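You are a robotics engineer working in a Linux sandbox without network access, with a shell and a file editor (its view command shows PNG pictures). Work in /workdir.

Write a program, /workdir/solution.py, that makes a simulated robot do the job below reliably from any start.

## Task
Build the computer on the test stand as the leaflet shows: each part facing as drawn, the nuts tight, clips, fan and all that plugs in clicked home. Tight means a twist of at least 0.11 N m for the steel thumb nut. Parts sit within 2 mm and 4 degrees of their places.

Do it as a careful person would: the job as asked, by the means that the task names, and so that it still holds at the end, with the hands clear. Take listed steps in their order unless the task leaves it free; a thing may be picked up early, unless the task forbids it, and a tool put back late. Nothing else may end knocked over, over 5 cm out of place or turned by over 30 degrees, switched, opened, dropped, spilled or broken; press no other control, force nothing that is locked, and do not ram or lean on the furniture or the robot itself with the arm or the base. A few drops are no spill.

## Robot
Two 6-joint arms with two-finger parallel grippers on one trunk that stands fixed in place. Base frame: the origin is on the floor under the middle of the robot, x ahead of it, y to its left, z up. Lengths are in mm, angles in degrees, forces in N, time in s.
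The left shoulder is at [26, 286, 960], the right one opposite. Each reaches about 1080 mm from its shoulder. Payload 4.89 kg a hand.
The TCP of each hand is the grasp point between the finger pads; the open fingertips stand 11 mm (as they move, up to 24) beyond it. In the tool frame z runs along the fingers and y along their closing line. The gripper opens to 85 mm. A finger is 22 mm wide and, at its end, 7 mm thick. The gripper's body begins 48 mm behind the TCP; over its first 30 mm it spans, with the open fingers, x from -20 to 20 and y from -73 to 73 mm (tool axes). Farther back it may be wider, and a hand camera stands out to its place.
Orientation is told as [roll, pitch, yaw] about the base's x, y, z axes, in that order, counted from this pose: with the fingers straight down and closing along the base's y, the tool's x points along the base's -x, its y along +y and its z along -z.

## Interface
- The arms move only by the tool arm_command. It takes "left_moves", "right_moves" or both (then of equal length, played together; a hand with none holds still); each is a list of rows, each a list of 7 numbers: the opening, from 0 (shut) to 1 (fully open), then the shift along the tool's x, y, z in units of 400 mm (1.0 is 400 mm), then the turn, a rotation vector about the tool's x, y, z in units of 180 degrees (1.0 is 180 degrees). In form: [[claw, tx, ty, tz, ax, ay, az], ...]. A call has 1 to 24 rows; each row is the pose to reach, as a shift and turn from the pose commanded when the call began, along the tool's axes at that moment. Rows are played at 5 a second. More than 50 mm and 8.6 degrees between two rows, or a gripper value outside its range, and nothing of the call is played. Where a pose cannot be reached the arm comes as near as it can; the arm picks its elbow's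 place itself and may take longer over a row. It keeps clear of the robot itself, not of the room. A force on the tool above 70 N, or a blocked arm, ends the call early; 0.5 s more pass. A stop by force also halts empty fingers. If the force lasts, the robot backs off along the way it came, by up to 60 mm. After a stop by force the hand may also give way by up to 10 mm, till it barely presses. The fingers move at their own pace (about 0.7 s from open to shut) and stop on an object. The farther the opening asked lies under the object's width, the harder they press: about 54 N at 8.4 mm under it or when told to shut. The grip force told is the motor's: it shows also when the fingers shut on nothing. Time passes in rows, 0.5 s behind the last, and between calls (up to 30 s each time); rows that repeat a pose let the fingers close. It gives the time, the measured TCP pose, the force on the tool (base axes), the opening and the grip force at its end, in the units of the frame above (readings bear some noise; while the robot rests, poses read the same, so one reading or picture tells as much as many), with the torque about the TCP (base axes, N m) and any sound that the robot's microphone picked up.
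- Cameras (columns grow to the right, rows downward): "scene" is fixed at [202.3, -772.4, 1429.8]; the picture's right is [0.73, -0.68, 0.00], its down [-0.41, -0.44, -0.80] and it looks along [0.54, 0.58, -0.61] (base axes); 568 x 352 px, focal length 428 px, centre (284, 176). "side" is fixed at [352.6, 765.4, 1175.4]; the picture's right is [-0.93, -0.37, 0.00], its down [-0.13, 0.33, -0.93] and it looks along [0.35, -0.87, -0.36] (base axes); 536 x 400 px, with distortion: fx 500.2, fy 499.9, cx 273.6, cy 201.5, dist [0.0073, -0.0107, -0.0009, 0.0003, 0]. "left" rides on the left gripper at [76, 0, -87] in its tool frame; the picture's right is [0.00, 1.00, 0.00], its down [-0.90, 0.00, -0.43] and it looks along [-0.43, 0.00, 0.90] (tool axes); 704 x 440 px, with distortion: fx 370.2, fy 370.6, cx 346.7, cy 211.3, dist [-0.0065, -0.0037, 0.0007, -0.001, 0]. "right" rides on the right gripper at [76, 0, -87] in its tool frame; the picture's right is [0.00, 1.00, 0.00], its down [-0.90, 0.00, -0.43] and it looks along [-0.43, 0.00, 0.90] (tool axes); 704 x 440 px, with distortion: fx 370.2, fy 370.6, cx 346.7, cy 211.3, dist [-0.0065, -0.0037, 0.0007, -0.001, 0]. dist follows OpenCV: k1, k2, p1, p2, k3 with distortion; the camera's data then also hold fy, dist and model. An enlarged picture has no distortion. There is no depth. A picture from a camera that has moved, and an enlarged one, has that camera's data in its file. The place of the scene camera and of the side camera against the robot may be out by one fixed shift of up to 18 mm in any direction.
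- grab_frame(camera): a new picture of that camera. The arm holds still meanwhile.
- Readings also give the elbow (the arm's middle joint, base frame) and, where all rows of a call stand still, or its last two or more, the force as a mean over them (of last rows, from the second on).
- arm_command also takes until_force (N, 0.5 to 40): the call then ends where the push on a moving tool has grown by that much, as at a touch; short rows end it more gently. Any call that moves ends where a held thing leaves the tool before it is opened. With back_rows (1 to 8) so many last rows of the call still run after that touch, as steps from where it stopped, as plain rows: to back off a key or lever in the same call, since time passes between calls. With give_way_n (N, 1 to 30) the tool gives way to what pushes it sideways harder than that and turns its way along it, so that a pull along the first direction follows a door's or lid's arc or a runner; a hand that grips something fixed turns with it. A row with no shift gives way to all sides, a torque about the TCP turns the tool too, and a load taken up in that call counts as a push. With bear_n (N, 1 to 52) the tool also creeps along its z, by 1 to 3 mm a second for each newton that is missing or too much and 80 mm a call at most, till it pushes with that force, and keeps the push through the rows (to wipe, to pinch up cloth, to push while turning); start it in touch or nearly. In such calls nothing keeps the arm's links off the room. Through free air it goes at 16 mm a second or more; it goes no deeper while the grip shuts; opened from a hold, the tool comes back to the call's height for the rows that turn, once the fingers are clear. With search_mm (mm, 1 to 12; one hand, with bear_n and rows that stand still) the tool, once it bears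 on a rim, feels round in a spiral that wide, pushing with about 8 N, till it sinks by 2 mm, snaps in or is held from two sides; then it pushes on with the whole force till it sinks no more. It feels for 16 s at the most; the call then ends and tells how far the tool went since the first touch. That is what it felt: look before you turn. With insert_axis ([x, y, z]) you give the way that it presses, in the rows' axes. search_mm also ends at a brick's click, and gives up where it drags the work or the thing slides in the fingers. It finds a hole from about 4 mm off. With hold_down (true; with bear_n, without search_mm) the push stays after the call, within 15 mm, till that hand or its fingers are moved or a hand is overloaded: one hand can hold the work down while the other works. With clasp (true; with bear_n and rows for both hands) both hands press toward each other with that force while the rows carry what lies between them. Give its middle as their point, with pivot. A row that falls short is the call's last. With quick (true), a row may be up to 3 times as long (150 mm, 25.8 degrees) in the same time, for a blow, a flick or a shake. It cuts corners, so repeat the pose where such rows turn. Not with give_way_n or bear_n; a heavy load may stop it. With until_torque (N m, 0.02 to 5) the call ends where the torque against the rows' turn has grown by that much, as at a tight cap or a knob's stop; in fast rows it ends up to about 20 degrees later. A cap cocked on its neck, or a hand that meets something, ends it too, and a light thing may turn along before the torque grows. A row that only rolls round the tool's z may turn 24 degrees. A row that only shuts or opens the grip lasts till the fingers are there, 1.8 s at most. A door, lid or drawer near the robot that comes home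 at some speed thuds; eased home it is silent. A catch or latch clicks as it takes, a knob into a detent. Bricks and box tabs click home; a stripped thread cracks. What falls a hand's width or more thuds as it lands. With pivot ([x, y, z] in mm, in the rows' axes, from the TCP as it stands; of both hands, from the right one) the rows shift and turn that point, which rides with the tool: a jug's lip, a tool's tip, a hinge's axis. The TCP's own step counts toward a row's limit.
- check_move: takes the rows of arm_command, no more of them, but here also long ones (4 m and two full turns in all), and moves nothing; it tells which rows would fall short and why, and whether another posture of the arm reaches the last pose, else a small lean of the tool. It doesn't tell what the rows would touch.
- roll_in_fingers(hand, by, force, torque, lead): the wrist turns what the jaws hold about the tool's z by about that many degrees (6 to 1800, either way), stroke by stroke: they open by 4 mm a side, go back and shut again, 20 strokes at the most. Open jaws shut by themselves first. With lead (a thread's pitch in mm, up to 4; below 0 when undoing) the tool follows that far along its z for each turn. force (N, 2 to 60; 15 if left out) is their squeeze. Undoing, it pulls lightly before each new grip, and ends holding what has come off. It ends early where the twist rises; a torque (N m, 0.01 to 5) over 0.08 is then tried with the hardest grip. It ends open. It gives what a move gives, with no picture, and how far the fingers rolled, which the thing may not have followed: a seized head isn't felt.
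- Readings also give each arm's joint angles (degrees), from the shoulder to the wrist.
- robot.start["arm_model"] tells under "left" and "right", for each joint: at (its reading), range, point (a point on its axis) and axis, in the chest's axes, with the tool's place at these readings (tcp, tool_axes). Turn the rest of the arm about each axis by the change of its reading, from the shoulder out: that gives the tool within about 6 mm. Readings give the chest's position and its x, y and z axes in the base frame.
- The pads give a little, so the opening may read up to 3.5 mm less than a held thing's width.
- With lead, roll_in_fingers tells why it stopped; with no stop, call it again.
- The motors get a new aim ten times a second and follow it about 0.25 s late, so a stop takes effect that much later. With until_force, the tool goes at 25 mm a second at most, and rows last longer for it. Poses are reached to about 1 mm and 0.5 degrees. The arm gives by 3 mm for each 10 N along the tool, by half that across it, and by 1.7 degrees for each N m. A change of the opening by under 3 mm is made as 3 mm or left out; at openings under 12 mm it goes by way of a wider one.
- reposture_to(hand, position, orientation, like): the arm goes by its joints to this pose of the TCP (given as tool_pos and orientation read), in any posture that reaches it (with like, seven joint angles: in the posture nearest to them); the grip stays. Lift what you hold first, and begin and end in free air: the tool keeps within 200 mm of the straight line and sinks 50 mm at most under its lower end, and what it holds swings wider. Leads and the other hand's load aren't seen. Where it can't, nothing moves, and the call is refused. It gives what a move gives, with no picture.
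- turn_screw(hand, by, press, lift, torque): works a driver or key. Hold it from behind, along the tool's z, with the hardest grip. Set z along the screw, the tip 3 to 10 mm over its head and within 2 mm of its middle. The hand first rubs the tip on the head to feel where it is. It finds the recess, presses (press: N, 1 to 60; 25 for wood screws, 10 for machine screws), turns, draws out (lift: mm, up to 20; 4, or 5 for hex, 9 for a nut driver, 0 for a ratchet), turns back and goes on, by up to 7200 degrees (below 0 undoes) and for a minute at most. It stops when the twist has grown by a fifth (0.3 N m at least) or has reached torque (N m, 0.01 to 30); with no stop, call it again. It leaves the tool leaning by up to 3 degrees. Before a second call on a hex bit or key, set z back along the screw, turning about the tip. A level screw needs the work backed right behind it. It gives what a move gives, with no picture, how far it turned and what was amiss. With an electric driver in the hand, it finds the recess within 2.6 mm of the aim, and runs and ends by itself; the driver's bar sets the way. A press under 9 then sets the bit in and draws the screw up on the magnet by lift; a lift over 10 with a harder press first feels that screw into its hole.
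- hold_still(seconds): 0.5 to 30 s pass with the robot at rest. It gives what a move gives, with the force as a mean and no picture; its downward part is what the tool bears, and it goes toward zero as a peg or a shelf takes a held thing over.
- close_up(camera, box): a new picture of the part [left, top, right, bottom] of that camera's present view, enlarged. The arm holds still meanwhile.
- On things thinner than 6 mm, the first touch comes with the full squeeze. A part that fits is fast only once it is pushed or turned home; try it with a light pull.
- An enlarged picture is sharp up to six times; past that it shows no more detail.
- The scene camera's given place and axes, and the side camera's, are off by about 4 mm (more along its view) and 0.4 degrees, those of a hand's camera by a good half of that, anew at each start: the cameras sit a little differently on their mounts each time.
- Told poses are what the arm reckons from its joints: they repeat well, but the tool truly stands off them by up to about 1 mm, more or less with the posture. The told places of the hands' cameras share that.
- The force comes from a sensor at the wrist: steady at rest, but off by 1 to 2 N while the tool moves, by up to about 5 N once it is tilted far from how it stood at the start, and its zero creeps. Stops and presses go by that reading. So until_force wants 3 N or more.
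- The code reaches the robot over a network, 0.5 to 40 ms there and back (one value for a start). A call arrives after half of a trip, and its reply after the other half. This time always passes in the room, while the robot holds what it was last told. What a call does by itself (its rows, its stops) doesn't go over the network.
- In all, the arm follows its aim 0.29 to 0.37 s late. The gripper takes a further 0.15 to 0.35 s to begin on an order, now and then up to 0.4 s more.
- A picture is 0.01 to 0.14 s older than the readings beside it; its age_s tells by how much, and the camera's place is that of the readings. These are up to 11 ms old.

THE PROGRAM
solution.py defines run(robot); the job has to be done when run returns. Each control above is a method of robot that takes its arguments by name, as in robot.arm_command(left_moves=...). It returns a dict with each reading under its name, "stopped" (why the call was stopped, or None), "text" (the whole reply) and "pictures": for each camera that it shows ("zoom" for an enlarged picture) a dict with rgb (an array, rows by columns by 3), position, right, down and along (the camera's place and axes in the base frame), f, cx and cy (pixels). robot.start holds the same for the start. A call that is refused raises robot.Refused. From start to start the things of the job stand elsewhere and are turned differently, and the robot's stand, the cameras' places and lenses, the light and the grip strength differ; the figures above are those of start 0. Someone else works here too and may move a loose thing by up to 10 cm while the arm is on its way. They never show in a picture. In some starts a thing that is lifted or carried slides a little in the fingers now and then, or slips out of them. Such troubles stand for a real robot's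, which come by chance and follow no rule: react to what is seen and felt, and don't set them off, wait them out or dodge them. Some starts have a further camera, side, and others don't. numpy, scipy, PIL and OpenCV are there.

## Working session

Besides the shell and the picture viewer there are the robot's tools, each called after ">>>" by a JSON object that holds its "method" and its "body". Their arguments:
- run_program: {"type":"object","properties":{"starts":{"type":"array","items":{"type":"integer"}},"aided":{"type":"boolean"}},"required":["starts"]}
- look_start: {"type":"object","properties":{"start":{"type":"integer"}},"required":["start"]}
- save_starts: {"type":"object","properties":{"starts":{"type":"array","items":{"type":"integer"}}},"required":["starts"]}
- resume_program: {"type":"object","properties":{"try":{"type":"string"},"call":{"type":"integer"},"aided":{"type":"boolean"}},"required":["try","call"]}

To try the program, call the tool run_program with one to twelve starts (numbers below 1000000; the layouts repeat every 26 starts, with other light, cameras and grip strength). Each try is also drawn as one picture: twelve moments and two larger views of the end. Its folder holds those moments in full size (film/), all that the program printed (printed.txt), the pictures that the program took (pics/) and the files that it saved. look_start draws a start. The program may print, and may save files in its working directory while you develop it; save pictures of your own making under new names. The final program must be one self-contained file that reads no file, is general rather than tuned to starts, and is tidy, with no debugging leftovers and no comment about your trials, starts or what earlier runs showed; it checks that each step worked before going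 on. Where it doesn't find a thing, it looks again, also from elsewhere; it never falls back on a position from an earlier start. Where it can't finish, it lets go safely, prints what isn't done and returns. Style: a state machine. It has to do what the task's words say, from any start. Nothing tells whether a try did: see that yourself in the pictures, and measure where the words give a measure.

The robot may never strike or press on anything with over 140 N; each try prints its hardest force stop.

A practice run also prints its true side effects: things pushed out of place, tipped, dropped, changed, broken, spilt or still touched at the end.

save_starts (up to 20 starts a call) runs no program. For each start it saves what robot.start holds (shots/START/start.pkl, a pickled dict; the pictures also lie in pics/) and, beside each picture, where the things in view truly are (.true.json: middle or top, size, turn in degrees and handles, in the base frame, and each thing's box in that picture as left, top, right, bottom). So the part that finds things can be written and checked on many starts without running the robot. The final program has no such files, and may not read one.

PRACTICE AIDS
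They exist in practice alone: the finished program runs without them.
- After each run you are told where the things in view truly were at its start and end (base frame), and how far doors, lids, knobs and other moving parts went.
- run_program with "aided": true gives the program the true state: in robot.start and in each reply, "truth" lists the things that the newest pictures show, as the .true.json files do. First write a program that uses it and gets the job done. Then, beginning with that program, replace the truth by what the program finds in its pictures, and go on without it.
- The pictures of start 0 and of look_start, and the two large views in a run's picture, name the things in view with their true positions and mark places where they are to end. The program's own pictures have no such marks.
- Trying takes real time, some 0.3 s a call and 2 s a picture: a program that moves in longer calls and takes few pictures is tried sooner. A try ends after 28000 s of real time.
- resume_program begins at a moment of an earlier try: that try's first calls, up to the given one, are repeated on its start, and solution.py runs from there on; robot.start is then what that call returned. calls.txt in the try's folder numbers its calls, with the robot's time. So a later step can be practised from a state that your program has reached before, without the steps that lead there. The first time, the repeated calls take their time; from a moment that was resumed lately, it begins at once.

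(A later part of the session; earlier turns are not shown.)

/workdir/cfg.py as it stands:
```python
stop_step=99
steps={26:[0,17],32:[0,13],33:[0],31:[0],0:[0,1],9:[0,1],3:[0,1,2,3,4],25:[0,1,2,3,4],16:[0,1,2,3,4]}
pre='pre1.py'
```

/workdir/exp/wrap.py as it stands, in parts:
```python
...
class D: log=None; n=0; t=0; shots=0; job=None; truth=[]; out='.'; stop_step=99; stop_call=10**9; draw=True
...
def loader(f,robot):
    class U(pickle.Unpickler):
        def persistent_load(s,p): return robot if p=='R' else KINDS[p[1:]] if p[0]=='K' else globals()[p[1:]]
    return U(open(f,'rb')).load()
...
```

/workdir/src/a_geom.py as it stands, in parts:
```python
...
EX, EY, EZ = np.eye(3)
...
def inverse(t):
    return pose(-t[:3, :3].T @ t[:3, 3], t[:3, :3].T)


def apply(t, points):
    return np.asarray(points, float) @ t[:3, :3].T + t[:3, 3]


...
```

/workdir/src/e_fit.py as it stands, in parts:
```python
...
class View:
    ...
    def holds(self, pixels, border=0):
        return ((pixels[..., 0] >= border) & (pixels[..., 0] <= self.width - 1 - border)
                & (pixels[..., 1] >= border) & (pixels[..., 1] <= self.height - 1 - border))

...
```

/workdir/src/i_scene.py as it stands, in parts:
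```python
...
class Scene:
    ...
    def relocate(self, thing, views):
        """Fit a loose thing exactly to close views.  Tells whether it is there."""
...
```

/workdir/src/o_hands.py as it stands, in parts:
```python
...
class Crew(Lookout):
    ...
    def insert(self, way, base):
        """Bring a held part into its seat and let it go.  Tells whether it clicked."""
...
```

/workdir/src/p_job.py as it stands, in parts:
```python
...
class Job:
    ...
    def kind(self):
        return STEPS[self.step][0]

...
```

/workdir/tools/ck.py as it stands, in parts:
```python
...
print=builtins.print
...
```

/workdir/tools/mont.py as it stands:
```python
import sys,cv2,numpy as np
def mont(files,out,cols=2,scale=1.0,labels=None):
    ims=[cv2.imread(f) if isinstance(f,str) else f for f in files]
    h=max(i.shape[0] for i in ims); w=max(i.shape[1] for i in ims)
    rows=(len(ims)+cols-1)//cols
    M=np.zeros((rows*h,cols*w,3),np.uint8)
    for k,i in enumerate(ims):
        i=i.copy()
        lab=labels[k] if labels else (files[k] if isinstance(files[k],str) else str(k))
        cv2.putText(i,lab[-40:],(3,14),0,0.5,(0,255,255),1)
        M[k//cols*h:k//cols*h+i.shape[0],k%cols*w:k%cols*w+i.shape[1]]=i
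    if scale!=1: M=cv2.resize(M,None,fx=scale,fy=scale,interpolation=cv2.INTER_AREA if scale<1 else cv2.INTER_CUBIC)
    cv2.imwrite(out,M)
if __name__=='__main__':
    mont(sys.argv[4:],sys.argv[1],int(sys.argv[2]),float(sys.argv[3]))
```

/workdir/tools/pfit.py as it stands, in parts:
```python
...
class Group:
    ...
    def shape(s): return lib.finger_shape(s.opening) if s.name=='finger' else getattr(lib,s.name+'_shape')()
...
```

```bash
cd /workdir && cat exp/wrap.py && cat tools/ck.py && cat tools/t_reloc.py && cat tools/sum.sh
```

```text
import pickle,time,re,sys,os,traceback,io,resource,builtins
import warnings; warnings.simplefilter('ignore')
np.set_printoptions(suppress=True,linewidth=200,precision=1)
class D: log=None; n=0; t=0; shots=0; job=None; truth=[]; out='.'; stop_step=99; stop_call=10**9; draw=True
KINDS={k.name:k for k in PARTS+FIXTURES+[STAND,PEDESTAL,LEAFLET]}
def L(*a): builtins.print(f'[{D.n}]',*a,file=D.log or sys.stdout,flush=True)
def print(*a): L('>>',*a)
def eul(T): return np.round(Rotation.from_matrix(T[:3,:3]).as_euler('xyz',degrees=True),1)
def show(T): return f'{np.round(T[:3,3],1)}{eul(T)}'
def loc(T): return show(inverse(D.job.scene.stand.pose)@T)
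class Halt(BaseException): pass
class Rec:
    def __init__(s,robot): s.r=robot; s.start=robot.start; s.Refused=robot.Refused; s.f=open('replies.pkl','wb')
    def __getattr__(s,name):
        f=getattr(s.r,name)
        def call(**k):
            try: rep=f(**k)
            except s.Refused as e: L('REFUSED',name,e); pickle.dump((-1,name,str(e)),s.f); raise
            D.n+=1; D.t=rep.get('t',D.t); D.truth=rep.get('truth',D.truth)
            r=dict(rep,pictures={c:dict(p,rgb=cv2.imencode('.png',p['rgb'],[16,1])[1]) for c,p in rep['pictures'].items()} if name=='close_up' else {})
            pickle.dump((D.n,name,r),s.f); s.f.flush()
            if rep.get('stopped') and not ('until_force' in k or 'until_torque' in k) or rep.get('stopped') and 'asked' not in rep['stopped']: L('STOP',rep['stopped'][:200])
            for l in rep['text'].splitlines():
                if not re.match(r't:|left_|right_|chest|stopped|truth|picture|zoom|(left|right) joints|[\d.]+ times',l): L('TXT',l[:160])
            if 'pictures' in rep and name!='close_up' and rep['pictures']: L('extra pictures',list(rep['pictures']))
            return rep
        return call
def overlay(view,bodies,gamma=0.75):
    im=(255*np.clip((view.rgb*view.gain)[:,:,::-1]/255.,0,1)**gamma).astype(np.uint8)
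    for k,(sh,T) in enumerate(bodies):
        s=EdgeSamples(sh,T,view,0.3,[b for j,b in enumerate(bodies) if j!=k],budget=1000)
        if not s.count: continue
        for p,g in zip(s.pixels,s.agreement(1.5)):
            x,y=int(round(p[0])),int(round(p[1]))
            if 0<=y<im.shape[0] and 0<=x<im.shape[1]: im[y,x]=(0,255,0) if g>0.25 else (0,0,255)
    return im
def shot(tag,views,bodies=()):
    if not D.draw: return
    os.makedirs(D.out+'/o',exist_ok=True); D.shots+=1
    cv2.imwrite(f'{D.out}/o/{D.n:04d}_{D.shots%100:02d}_{tag.replace(" ","_")}.jpg',np.hstack([cv2.resize(overlay(v,list(bodies)),(704,440)) for v in views]),[1,88])
def hook(cls,name,after=None,before=None):
    raw=cls.__dict__[name] if isinstance(cls,type) else cls[name]; static=isinstance(raw,staticmethod); f=raw.__func__ if static else raw
    def g(*a,**k):
        x=before(*a,**k) if before else None
        r=f(*a,**k)
        if after: after(r,x,*a,**k)
        return r
    if isinstance(cls,type): setattr(cls,name,staticmethod(g) if static else g)
    else: cls[name]=g
def wtxt(w): return 'NONE' if w is None else f"{w.arm.name[0]}{w.cost:.0f}/t{angle_between(w.tool[:3,2],-EZ):.0f}"+(f"/w{w.grasp.width:.0f}{'R'*(not w.grasp.exact)} in part {show(inverse(w.grasp.hold))}" if w.grasp else f' shift {w.shift}')
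def true_err(thing):
    c=[t for t in D.truth if thing.kind.name.split()[-1] in t['name'] and 'centre' in t]
    t=min(c,key=lambda t:length(thing.centre-t['centre']),default=None)
    return f"{np.round(thing.centre-t['centre'],1)} tilt {t.get('tilt')}" if c else ''
def a_reloc(r,x,sc,thing,views):
    L('  relocate',thing.kind.name,r,f'{thing.score:.2f}',loc(thing.pose),'moved',np.round(thing.centre-x,1),'err',true_err(thing)); shot('loc_'+thing.kind.name,views,[thing.body])
hook(Scene,'relocate',a_reloc,lambda sc,t,v:t.centre)
def a_disc(r,x,sc,sights,kinds,*a):
    L('  discovered',[(t.kind.name,round(float(t.score),2),np.round(sc.local(t.centre)).astype(int).tolist()) for t in sc.things if t not in x],'missing',[k.name for k in PARTS if sc.missing(k)])
    if len(sights)<4 and sights: shot('search',[s[0] for s in sights],[t.body for t in sc.things if t not in x])
hook(Scene,'discover',a_disc,lambda sc,*a:list(sc.things))
hook(Scene,'fit_leaflet',lambda r,x,sc,v:L('  stand',show(sc.stand.pose),'leaflet',loc(sc.leaflet.pose)))
hook(globals(),'calibrate',lambda r,x,arm,p,s,*a:L('  calib',arm.name,len(s),show(inverse(arm.told_mount)@arm.mount),'stand',show(r),'gain',np.round(arm.gain*100)))
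def a_held(r,x,tool,grasp,views,others):
    L('  held',len(views),f'{r[0]:.2f}','change in tool',np.r_[(inverse(tool)@r[1])[:3,3]-grasp.hold[:3,3]],rot_vector(inverse(tool)@r[1]@inverse(grasp.hold))); shot('held_'+grasp.thing.kind.name,views,[(grasp.thing.kind.shape,r[1])]+list(others))
hook(Crew,'_fit_held',a_held)
hook(Lookout,'register',lambda r,x,c,view,base,point,held=():L('  register',np.round(apply(r,point)-point,1),rot_vector(r)))
hook(Lookout,'observe',lambda r,x,c,arm,*a,**k:r or L('  NO VIEW',arm.name))
def b_bear(p,*a): D.bear=p.goal
def a_bear(r,x,p,*a): D.bear=None; r is None or L('  seek',r)
hook(Push,'bear',a_bear,b_bear); hook(Push,'seek',a_bear,b_bear); D.bear=None
def a_play(r,x,arm,poses,openings=None,**k):
    if D.bear is not None:
        if len(poses)>2: L('    ','seek' if k else 'at',arm.pose[:3,3]-D.bear[:3,3],rot_vector(arm.pose@inverse(D.bear)),'F',arm.force,'STOPPED'*bool(r))
    elif 'until_force' in k: L('  feel',k,bool(r),arm.pose[:3,3]-poses[-1][:3,3],'F',arm.force)
    if 'until_torque' in k: D.strokes=getattr(D,'strokes',0)+1
    if 'until_torque' in k and (r or k['until_torque']>.2): L('  stroke',D.strokes,k,bool(r),'short',round(float(distance(arm.pose,poses[-1])[1])),'op',arm.opening); D.strokes=0
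hook(Arm,'play',a_play)
hook(Arm,'grips',lambda r,x,arm,w,*a:r and w==15 or L('  grips',r,arm.opening,round(w,1)))
hook(Arm,'settle',lambda r,x,arm,g:L('  settle',arm.pose[:3,3]-g[:3,3],rot_vector(arm.pose@inverse(g))))
hook(Arm,'look',lambda r,x,arm,*a:setattr(D,'view',r))
def a_seat(r,x,c,thing,base,arm=None): L('  seat error',np.round(r,1)); shot('seat_'+thing.kind.name,[D.view],[thing.body,base.body])
hook(Crew,'seat_error',a_seat)
def b_close(c,arm,tool,width):
    w=D.job.way; L('  pregrasp',np.round(tool[:3,3]-w.tool[:3,3],1),'open',round(arm.asked,1)); shot('pre_'+w.grasp.thing.kind.name,[D.view],[(w.grasp.thing.kind.shape,tool@w.grasp.hold)])
hook(Crew,'_close_in',None,b_close)
for _n in('way_to_seat','way_aside','way_to_nudge','way_to_turn','way_over','way_to_press'): hook(Planner,_n,lambda r,x,*a,_n=_n,**k:(r or _n!='way_to_turn') and L('  '+_n,wtxt(r),f'{time.process_time()-x:.1f}s'),lambda *a,**k:time.process_time())
hook(Planner,'strokes',lambda r,x,p,arm,nut:L('  strokes',arm.name,round(r[0],1),r[2],'tilt',round(float(angle_between(r[1][:3,2],-EZ)))))
class Pk(pickle.Pickler):
    def persistent_id(s,o):
        if isinstance(o,Kind): return 'K'+o.name
        if o is D.job.robot: return 'R'
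        if isinstance(o,type) and o.__module__==Job.__module__: return 'C'+o.__name__
    def reducer_override(s,o):
        if type(o).__module__==Job.__module__ and not isinstance(o,type) and hasattr(o,'__dict__') and type(o).__name__!='function': return object.__new__,(type(o),),o.__dict__
        return NotImplemented
def loader(f,robot):
    class U(pickle.Unpickler):
        def persistent_load(s,p): return robot if p=='R' else KINDS[p[1:]] if p[0]=='K' else globals()[p[1:]]
    return U(open(f,'rb')).load()
def b_state(name):
    def b(job):
        D.job=job; L(name.upper(),job.thing.kind.name if job.thing else '',f'step {job.step} t={D.t:.0f} cpu={time.process_time():.0f}',wtxt(job.way) if name in('insert','put_down') else '')
        if name in('choose','carry','tighten','locate') and D.out=='.':
            os.makedirs('ck',exist_ok=True); Pk(open(f'ck/{D.n:04d}_{name}.pkl','wb')).dump((job,name,D.n))
        if job.step>=D.stop_step or D.n>=D.stop_call: raise Halt()
    return b
for _s in State:
    if _s is not State.DONE: hook(Job,_s.name.lower(),None,b_state(_s.name.lower()))
def run(robot):
    D.log=open('log.txt','w'); t0=time.time(); cfg={}
    if os.path.exists('/workdir/cfg.py'): exec(open('/workdir/cfg.py').read(),cfg)
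    D.stop_step=cfg.get('stop_step',99); robot=Rec(robot)
    if cfg.get('steps'):
        sig=lambda st:np.r_[st['left_tool_pos'],st['pictures']['scene']['position']]
        lay=cfg.get('layout') if robot.start['t']>0 else min(cfg['steps'],key=lambda k:np.abs(sig(pickle.load(open(f'/workdir/shots/{k}/start.pkl','rb')))-sig(robot.start)).sum())
        if cfg['steps'][lay]: STEPS[:]=[STEPS[k] for k in cfg['steps'][lay]]
        L('layout',lay,[k.name for k,_ in STEPS]); D.lay=lay
    if cfg.get('pre'): exec(open('/workdir/exp/'+cfg['pre']).read(),globals())
    try:
        if cfg.get('resume') and robot.start['t']>0:
            job,name,D.n=loader('/workdir/runs/'+cfg['resume'],robot); D.job=job
            if cfg.get('exp'): exec(open('/workdir/exp/'+cfg['exp']).read(),globals())
            job.run(State[name.upper()])
        else:
            pickle.dump(robot.start,open('start.pkl','wb')); D.job=Job(robot); D.job.run()
    except Halt: pass
    except Exception: L(traceback.format_exc()); builtins.print(traceback.format_exc()[-500:])
    builtins.print(f'step {D.job.step} calls {D.n} t {D.t:.0f} real {time.time()-t0:.0f} cpu {time.process_time():.0f} mem {resource.getrusage(0).ru_maxrss//1024}')
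"""loads the current sources + wrap; ck(run,call) gives the job at the last checkpoint <= call with a replaying robot"""
import glob,re,sys,os,pickle
W='/workdir/'
for f in sorted(glob.glob(W+'src/*.py'))+[W+'exp/wrap.py']: exec(compile(open(f).read(),f,'exec'))
sys.path.insert(0,W+'tools')
from mont import mont
print=builtins.print
def rundir(run): return W+'runs/'+run if '_' in str(run) else sorted(glob.glob(W+f'runs/*_start{run}'))[-1]
class Replay:
    class Refused(Exception): pass
    def __init__(s,d,n):
        s.R=[]; f=open(d+'/replies.pkl','rb')
        try:
            while 1:
                r=pickle.load(f)
                if r[0]>n or (r[0]<0 and s.R): s.R.append(r)
        except (EOFError,pickle.UnpicklingError): pass
        if os.path.exists(d+'/start.pkl'): s.start=pickle.load(open(d+'/start.pkl','rb'))
    def __getattr__(s,name):
        def call(**k):
            if not s.R or s.R[0][1]!=name: L('replay ends at',name); raise Halt()
            n,_,r=s.R.pop(0)
            if n<0: raise s.Refused(r)
            D.n=n; D.truth=r.get('truth',D.truth); D.t=r.get('t',D.t)
            return dict(r,pictures={c:dict(p,rgb=cv2.imdecode(p['rgb'],1)) for c,p in r['pictures'].items()})
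        return call
def ck(run,call=10**6,name=''):
    d=rundir(run); D.out='/tmp'; F=[f for f in sorted(glob.glob(d+f'/ck/*{name}.pkl')) if int(os.path.basename(f)[:4])<=call]
    if not F:
        D.job=Job(Replay(d,0)); D.n=0; return D.job,State.CALIBRATE
    F=sorted(F,key=os.path.getmtime); n=int(os.path.basename(F[-1])[:4]); job,name,D.n=loader(F[-1],Replay(d,n)); D.job=job
    return job,State[name.upper()]
def replay(run,call,until,name=''):
    job,st=ck(run,call,name); D.stop_call=until
    try: job.run(st)
    except Halt: pass
    return job
if sys.argv[0].endswith('ck.py'): replay(sys.argv[1],int(sys.argv[2]),int(sys.argv[3]))
"""replays every close look of the given runs and stores (scene, thing, views) for offline tests"""
from ck import *
D.log=open('/dev/null','w'); D.draw=False; D.out='/tmp'
for run in sys.argv[1:]:
    d=rundir(run); allR=Replay(d,0).R; text=open(d+'/log.txt').read().splitlines()
    for f in sorted(glob.glob(d+'/ck/*_locate.pkl')+glob.glob(d+'/ck/*_choose.pkl')):
        n=int(os.path.basename(f)[:4]); rep=Replay.__new__(Replay); rep.R=[r for r in allR if r[0]>n]
        job,name,D.n=loader(f,rep); D.job=job; got=[]
        if name=='choose' and os.path.exists(f.replace('choose','locate')): continue
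        def grab(sc,thing,views): got.append((thing,views)); raise Halt()
        Scene.relocate=grab; D.stop_call=n+1
        try: job.run(State[name.upper()])
        except (Halt,Exception): pass
        if got:
            after=[l for l in text if l.startswith('[') and l[1].isdigit() and int(l[1:l.index(']')])>=D.n]
            note=next((l for l in after if 'relocate' in l),''),next((l.split('] ',1)[1].strip()[:50] for l in after[1:] if '>>' in l or 'grips' in l or 'SEARCH' in l or 'NUDGE' in l),'')
            Pk(open(f'/tmp/ds/{run}_{D.n:04d}.pkl','wb')).dump((job.scene,got[0][0],got[0][1],note))
#!/bin/bash
# sum.sh RUN : troubles of each try
for d in runs/$1_start*; do echo "== $d"; grep -E ">>|STOP|REFUSED|Error|TXT" $d/log.txt | grep -v -E "fitted|heard: .*snap" | cut -c1-${2:-110} | awk '{k=$0; sub(/^\[[0-9]+\] /,"",k); if(k==p){n++}else{if(n)print "   x" n+1; print; n=0}; p=k} END{if(n)print "   x" n+1}'; done
```

```bash
cd /workdir && export OMP_NUM_THREADS=1 && cat > /tmp/t_ins.py <<'E'
import sys; sys.path.insert(0,'/workdir/tools')
from ck import *
D.log=open('/dev/null','w'); D.draw=False; D.out='/tmp'
class J: robot=None
D.job=J()
def inside(shape):
    random=np.random.default_rng(0); v=np.ptp(shape.hull,axis=2).prod(1)
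    sp=shape.hull[random.choice(len(v),200,p=v/v.sum())]
    return sp[...,0]+np.ptp(sp,axis=2)*random.uniform(.12,.88,(200,3))
k0,kn=int(sys.argv[1]),int(sys.argv[2])
for f in sorted(glob.glob('/tmp/ds/*.pkl'))[k0::kn]:
    sc,th,views,note=loader(f,None); J.scene=sc; kind=th.kind
    if kind.shape.radius>25: continue
    if not sc.relocate(th,views): continue
    p=th.pose; out=[]
    for lift in (0,2.5):
        pts=apply(p,inside(kind.shape))+lift*EZ
        near=sc.near(th.centre,kind.shape.radius+10,th)
        out.append(max([(float(t.kind.shape.holds(apply(inverse(t.pose),pts)).mean()),t.kind.name,t.exact) for t in near]+[(0,'',0)]))
    if out[0][0]>0 or out[1][0]>0: print(os.path.basename(f)[:-4],kind.name,'%.2f'%th.score,out,note[1][:30],flush=True)
E
(python /tmp/t_ins.py 0 2 > /tmp/a0.txt & python /tmp/t_ins.py 1 2 > /tmp/a1.txt; wait); sort /tmp/a0.txt /tmp/a1.txt | cut -c1-190
```

```text
037_start26_0085 coin cell 0.82 [(0.06, 'rack', False), (0.04, 'rack', False)] grips True 13.3 13.0
037_start27_0089 coin cell 0.77 [(0.06, 'rack', False), (0.04, 'rack', False)] grips False 51.3 57.4
037_start27_0807 thumb nut 0.58 [(0.145, 'test stand', False), (0.065, 'test stand', False)] grips True 15.6 16.0
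037_start28_0093 coin cell 0.66 [(0.06, 'rack', False), (0.035, 'rack', False)] grips True 58.0 57.4
037_start28_1022 coin cell 0.58 [(0.06, 'rack', False), (0.025, 'rack', False)] grips True 5.2 4.4
037_start29_1705 thumb nut 0.42 [(0.165, 'test stand', False), (0.08, 'test stand', False)] grips True 15.6 16.0
037_start30_0125 beeper 0.60 [(0.04, 'test stand', False), (0.0, 'test stand', False)] grips True 12.3 12.5
037_start30_1107 coin cell 0.62 [(0.155, 'rack', False), (0.07, 'rack', False)] >> pick: the coin cell is no l
037_start30_1115 coin cell 0.61 [(0.155, 'rack', False), (0.06, 'rack', False)] >> pick: the coin cell is no l
037_start30_1123 coin cell 0.69 [(0.135, 'rack', False), (0.06, 'rack', False)] grips True 20.9 20.8
037_start31_0291 thumb nut 0.42 [(0.105, 'thumb nut', False), (0.0, 'thumb nut', False)] SEARCH  step 1 t=576 cpu=38
037_start35_1015 coin cell 0.73 [(0.06, 'rack', False), (0.025, 'rack', False)] >> pick: the coin cell is no l
037_start35_1023 coin cell 0.73 [(0.06, 'rack', False), (0.025, 'rack', False)] >> pick: the coin cell is no l
037_start35_1032 coin cell 0.72 [(0.06, 'rack', False), (0.025, 'rack', False)] grips True 20.8 20.8
037_start38_0256 thumb nut 0.53 [(0.015, 'block', False), (0.0, 'block', False)] grips True 16.0 16.0
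037_start38_1050 coin cell 0.67 [(0.07, 'rack', False), (0.04, 'rack', False)] >> pick: the coin cell is no l
037_start38_1058 coin cell 0.57 [(0.105, 'rack', False), (0.06, 'rack', False)] grips True 4.9 4.4
039_start0_0155 thumb nut 0.42 [(0.005, 'block', False), (0.0, 'block', False)] grips True 14.9 16.0
039_start16_0085 coin cell 0.79 [(0.07, 'rack', False), (0.04, 'rack', False)] grips True 38.9 43.5
039_start25_0298 thumb nut 0.42 [(0.465, 'cooler', False), (0.395, 'cooler', False)] grips True 15.9 18.0
039_start26_0085 coin cell 0.80 [(0.06, 'rack', False), (0.04, 'rack', False)] grips True 12.9 13.0
039_start26_0287 beeper 0.42 [(0.01, 'block', False), (0.0, 'block', False)] grips True 11.9 12.5
039_start31_0134 beeper 0.61 [(0.03, 'test stand', False), (0.0, 'test stand', False)] grips True 12.3 12.5
039_start3_0085 thumb nut 0.58 [(0.015, 'test stand', False), (0.0, 'test stand', False)] grips True 16.0 16.0
039_start3_0167 cooler clip 0.42 [(0.075, 'mainboard', True), (0.08, 'mainboard', True)] grips False 0.0 13.0
039_start3_0184 cooler clip 0.42 [(0.11, 'mainboard', True), (0.07, 'mainboard', True)] grips False 0.0 13.0
039_start3_0202 cooler clip 0.43 [(0.115, 'mainboard', True), (0.09, 'mainboard', True)] grips False 0.0 13.0
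039_start3_0219 cooler clip 0.43 [(0.105, 'mainboard', True), (0.09, 'mainboard', True)] grips False 0.0 13.0
039_start3_0236 cooler clip 0.47 [(0.115, 'mainboard', True), (0.085, 'mainboard', True)] grips False 0.0 13.0
```

```bash
cd /workdir && ls runs/039_start25/o | grep -E "^0(298|313|511|598|612|626|639|654).*loc" ; python tools/mont.py /tmp/m.png 2 0.55 $(ls runs/039_start25/o/0{298,313,511,598,626,654}*loc*); grep -n -E "relocate|discovered" runs/039_start25/log.txt | cut -c1-210 | head -40
```

```text
0298_28_loc_thumb_nut.jpg
0298_29_loc_cooler.jpg
0313_31_loc_thumb_nut.jpg
0511_37_loc_thumb_nut.jpg
0598_45_loc_thumb_nut.jpg
0612_47_loc_thumb_nut.jpg
0626_49_loc_thumb_nut.jpg
0639_51_loc_thumb_nut.jpg
0654_53_loc_thumb_nut.jpg
7:[81]   discovered [('mainboard', 0.48, [-395, 103, 30]), ('rack', 0.65, [276, -6, 7]), ('block', 0.82, [-273, -166, 7]), ('graphics card', 0.38, [234, 77, 38]), ('network card', 0.81, [334, 212, 4]), ('diagno
8:[81]   discovered [('storage stick', 0.53, [302, -162, 4])] missing []
9:[81]   discovered [] missing []
11:[85]   relocate graphics card True 0.42 [228.9  80.   13.9][0.9 1.9 0.6] moved [-2.1  4.4  5.1] err [-1.7  2.8  5.8] tilt 0
13:[90]   relocate processor True 0.88 [-123.1 -155.1   14.7][-0.3  2.9 93.9] moved [-0.4  0.4  1.1] err [-0.5  0.2  1.3] tilt 0
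15:[96]   relocate coin cell False 0.36 [ 348.5 -100.2    3.4][ 9.4  0.3 92.5] moved [0. 0. 0.] err 
17:[100]   discovered [('coin cell', 0.49, [233, -63, 21])] missing []
20:[104]   relocate cooler True 0.72 [ -11.8 -145.1   -1.4][  0.1  -0.5 143.2] moved [ 0.3  1.9 -1.7] err [ 0.2  0.7 -1.1] tilt 0
21:[104]   relocate thumb nut False 0.47 [ -11.3 -106.6    5.7][-11.1 -10.8  93.6] moved [0. 0. 0.] err [ -72.2 -155.8    5.7] tilt 0
34:[122]   relocate beeper True 0.62 [-42.8  12.8  13.3][-99.2 -61.8 120. ] moved [-0.2 -0.9  1.3] err 
47:[139]   relocate thumb nut False 0.47 [ -11.3 -106.6    5.7][-11.1 -10.8  93.6] moved [0. 0. 0.] err [ -72.2 -155.8    5.7] tilt 0
49:[143]   discovered [('thumb nut', 0.51, [78, -188, 14])] missing []
52:[147]   relocate diagnostic card True 0.57 [117.  -88.9   9.5][89.8  0.1 92.8] moved [-1.   0.4  0.7] err [-165.4   95.1  -30.1] tilt 0
65:[165]   relocate mainboard True 0.63 [-393.3  103.2   17.6][-6.9 -1.7 77.3] moved [0.6 0.3 0.2] err [-1.3 -0.2  0.5] tilt 7
87:[193]   discovered [('board rest', 0.87, [-312, 24, 7])] missing []
90:[197]   relocate thumb nut True 0.92 [-168.4  -35.7    0.9][ 0.1 -0.3 73.2] moved [ 0.4 -0.3  0. ] err [-0.3  0.3  1.1] tilt 0
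121:[255]   relocate thumb nut True 0.93 [-153.1 -219.2    0.8][  0.    0.  105.6] moved [-1.1  0.2  1.2] err [-0.8  0.2  1.1] tilt 0
143:[280]   relocate thumb nut True 0.45 [-201.1 -173.5   22.6][179.7   0.1 -88.2] moved [16.3  9.9 -8.9] err [-1.   0.2  0.9] tilt 180
156:[298]   relocate thumb nut True 0.42 [  74.1 -190.8   -0.8][ 6.8  0.1 85. ] moved [ -2.5   3.2 -10. ] err [-108.6 -177.7  -20.6] tilt 0
157:[298]   relocate cooler True 0.76 [  39.  -190.5   -0.2][  -0.    -0.1 -179.8] moved [-0.4  0.3 -0.4] err [-0.2 -0.   0.1] tilt 0
172:[313]   relocate thumb nut True 0.42 [ -64.6 -151.3   12.6][26.6  7.8 91.3] moved [ 1.2 -0.5 -4.5] err [-68.3 -40.6  -7.8] tilt 0
182:[328]   relocate thumb nut True 0.86 [-415.1 -116.4    0.8][-0.1  0.2 88.7] moved [0.1 0.5 0.5] err [-0.8  0.2  1. ] tilt 0
214:[511]   relocate thumb nut True 0.42 [ -67.3 -149.6    7.9][30.  -0.2 89.3] moved [ 1.   2.5 -4.7] err [-67.2 -38.2 -12.5] tilt 0
224:[527]   relocate thumb nut True 0.42 [-349.9 -214.2   20. ][-89.7 -60.5 -29.9] moved [-3.  -1.  -3.3] err [-1.3 -0.5  1.3] tilt 90
237:[546]   relocate thumb nut True 0.60 [ -62.2 -231.7    1.2][ 0.4  0.  94.2] moved [-5.  -0.7 -3.2] err [-0.3 -0.8  1.4] tilt 0
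270:[598]   relocate thumb nut True 0.42 [ -66.5 -153.    16.8][29.7 16.6 92. ] moved [-2.1 -0.7  8.7] err [-69.3 -38.9  -3.8] tilt 0
280:[612]   relocate thumb nut True 0.42 [ -51.3 -146.5   13. ][ 15.  -17.6  91.4] moved [  3.8 -14.2  -3.4] err [-65.5 -53.   -7.2] tilt 0
290:[626]   relocate thumb nut True 0.42 [ -54.1 -149.6   11. ][35.2  0.6 95.5] moved [-1.4  1.3 -2.6] err [-66.9 -51.7  -9.7] tilt 0
301:[639]   relocate thumb nut True 0.42 [ -53.1 -149.6   11.2][30.4 -1.  92.2] moved [-0.3 -0.7  0.5] err [-67.2 -52.4  -9.3] tilt 0
312:[654]   relocate thumb nut True 0.42 [ -58.3 -148.9    1.6][33.1  1.6 91.3] moved [ 0.9  5.  -9.8] err [-66.4 -47.4 -19. ] tilt 0
338:[684]   discovered [('thumb nut', 0.42, [106, -16, 11])] missing []
341:[688]   relocate thumb nut False 0.42 [106.5 -16.4   6.4][-7.2  3.4 88.7] moved [0. 0. 0.] err [ 66.2  -2.9 -13.4] tilt 0
343:[692]   discovered [('thumb nut', 0.39, [106, 94, 10])] missing []
345:[696]   relocate thumb nut False 0.39 [107.1  93.9   4.9][-10.5  -2.4  94. ] moved [0. 0. 0.] err [175.9  -3.3 -15. ] tilt 0
347:[701]   discovered [] missing ['thumb nut']
350:[739]   discovered [('thumb nut', 0.35, [-227, 136, 9])] missing []
352:[746]   relocate thumb nut False 0.35 [-221.9  137.4    8.6][  -1.7   85.5 -171.1] moved [0. 0. 0.] err [ 52.9 123.6 -15.8] tilt 0
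354:[750]   discovered [('thumb nut', 0.36, [-121, 97, 12])] missing []
356:[757]   relocate thumb nut False 0.36 [-121.4   96.4    7.4][10.   8.8 92. ] moved [0. 0. 0.] err [ 13.6  17.5 -12.5] tilt 0
358:[761]   discovered [] missing ['thumb nut']
```

View /tmp/m.png

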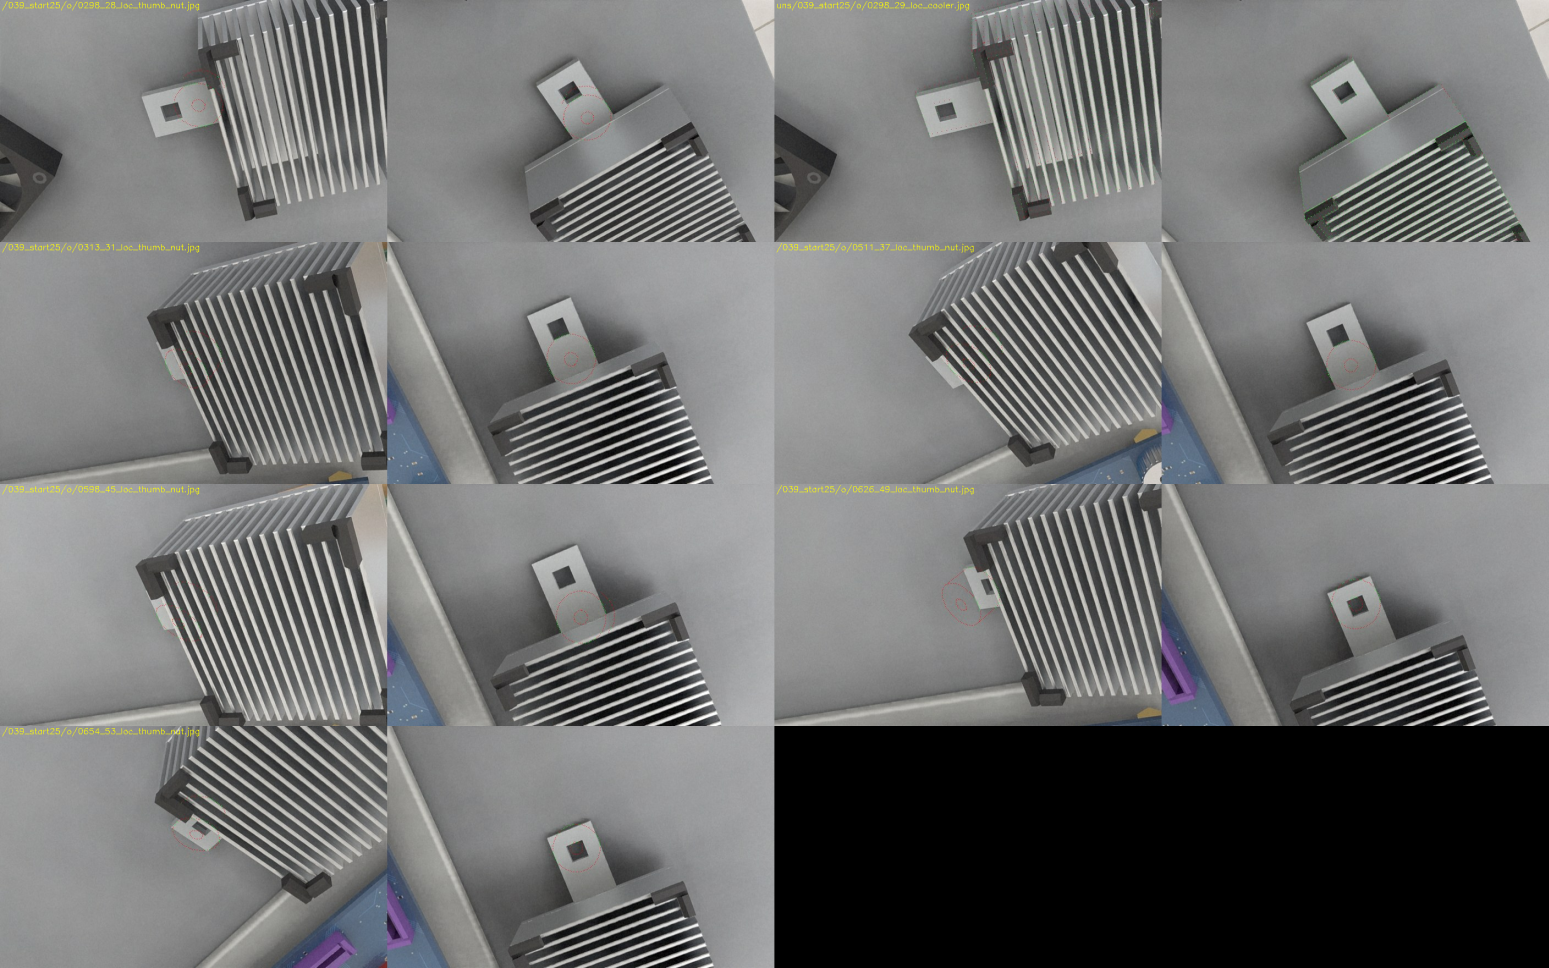

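View /workdir/runs/039_start25/o/0085_01_loc_graphics_card.jpg

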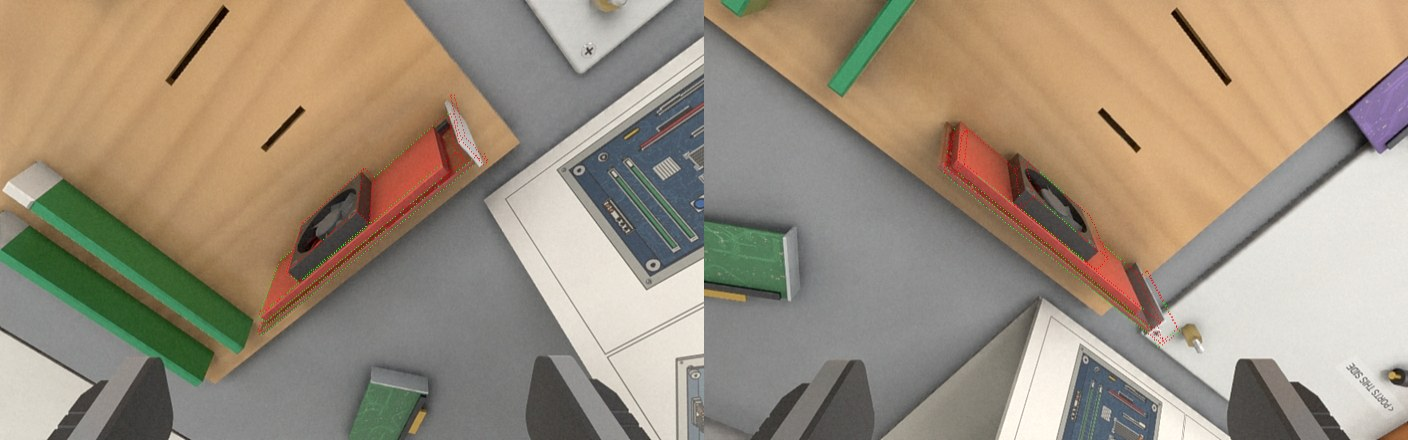

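```bash
cd /workdir && ls runs/039_start25/o | head -5; grep -h "relocate graphics" runs/03[5-9]*/log.txt | cut -c1-150
```

```text
0085_01_loc_graphics_card.jpg
0090_02_loc_processor.jpg
0096_03_loc_coin_cell.jpg
0100_04_search.jpg
0104_05_loc_cooler.jpg
[1172]   relocate graphics card True 0.68 [ 406.5 -134.3   12.3][90.5  0.2 70.7] moved [-0.4  0.5 -0.1] err 
[85]   relocate graphics card True 0.68 [ 126.1 -137.1    4.5][52.9  0.  88.3] moved [ 1.2  1.1 10.4] err 
[89]   relocate graphics card True 0.63 [ 125.9 -137.1    4.3][53.   0.  88.3] moved [ 0.   0.1 -0.3] err 
[183]   relocate graphics card True 0.59 [233.3  56.5  28.6][ 90.7  -0.1 -37.6] moved [-3.1  4.4 -8.2] err 
[239]   relocate graphics card True 0.75 [ 217.5 -189.4   12.2][ 85.3  -3.9 142.1] moved [-0.3  0.1  0.5] err 
[243]   relocate graphics card True 0.75 [ 217.4 -189.4   12.3][ 85.4  -3.8 142.2] moved [0.  0.  0.1] err 
[112]   relocate graphics card True 0.48 [-37.4   4.3  18.1][ 89.7   0.7 -85.9] moved [-0.1  0.6  0.1] err 
[85]   relocate graphics card True 0.42 [234.1  80.1   7.9][0.  0.4 0.2] moved [ 0.4  0.2 -1.2] err 
[87]   relocate graphics card True 0.73 [ 144.3 -117.7   12.3][  69.9    8.1 -116.2] moved [-0.2 -0.1  0.4] err 
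[278]   relocate graphics card True 0.61 [230.7  29.1  27. ][ 90.7   0.5 -29.5] moved [ 0.2 -0.2 -0.1] err 
[878]   relocate graphics card True 0.60 [ 407.1 -133.8   12.6][90.6  0.  70.6] moved [-0.6  0.6 -0. ] err 
[85]   relocate graphics card True 0.55 [ 126.5 -137.5    4.2][53.3  0.1 88.2] moved [0.5 1.2 4.6] err 
[93]   relocate graphics card True 0.54 [ 126.4 -137.2    4. ][53.5  0.1 88.2] moved [ 0.3  0.1 -0.3] err 
[102]   relocate graphics card True 0.43 [ 121.1 -137.3    9.8][68.6  0.5 84.2] moved [21.3 -6.4 -1.4] err 
[115]   relocate graphics card True 0.57 [ 122.8 -136.4    5.1][56.2  0.3 83.3] moved [0.7 0.4 1.2] err 
[97]   relocate graphics card True 0.64 [ 23.3 -77.4  20.1][  91.4    0.7 -176.7] moved [-1.3 -0.   2.8] err 
[890]   relocate graphics card True 0.57 [205.3   5.2  28.2][ 91.5   0.4 150.5] moved [ 0.9  0.9 -0.1] err 
[969]   relocate graphics card True 0.59 [297.5 146.2  12.4][ 89.8   0.2 177. ] moved [ 0.2 -0.1  1.4] err 
[985]   relocate graphics card True 0.59 [285.6 145.2  11.6][ 89.2   0.4 165.4] moved [ 0.3 -0.  -0.1] err 
[1001]   relocate graphics card True 0.53 [272.1 135.7   9.4][ 88.    1.8 157.5] moved [ 1.  -0.1 -0.9] err 
[92]   relocate graphics card True 0.54 [-37.    5.1  17.4][ 89.9   0.4 -85.9] moved [ 0.7  0.6 -1. ] err 
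[86]   relocate graphics card True 0.72 [ 144.3 -118.6   12.5][  69.5    8.  -116.1] moved [-0.5  0.2  1. ] err 
[894]   relocate graphics card True 0.56 [230.   28.3  27.1][ 90.5   0.8 -29.7] moved [-0.6 -0.2  0.4] err 
[801]   relocate graphics card True 0.63 [440.5 -30.9  12.2][ 90.4   0.  148.2] moved [-0.4  0.  -0.3] err 
[929]   relocate graphics card True 0.57 [440.2 -30.9  11.8][ 89.8   0.5 148.4] moved [ 0.1  0.3 -0.2] err 
[85]   relocate graphics card True 0.42 [228.9  80.   13.9][0.9 1.9 0.6] moved [-2.1  4.4  5.1] err [-1.7  2.8  5.8] tilt 0
[89]   relocate graphics card True 0.54 [-37.1   5.2  17.5][ 89.8   0.5 -85.8] moved [ 0.6  0.8 -1. ] err [ 1.3  0.7 -0.7] tilt 90
[82]   relocate graphics card True 0.71 [ 144.6 -117.8   12.5][  70.4    8.1 -116.2] moved [ 0.2 -0.1  0.2] err [ 0.5  0.4 -0.5] tilt 70
```

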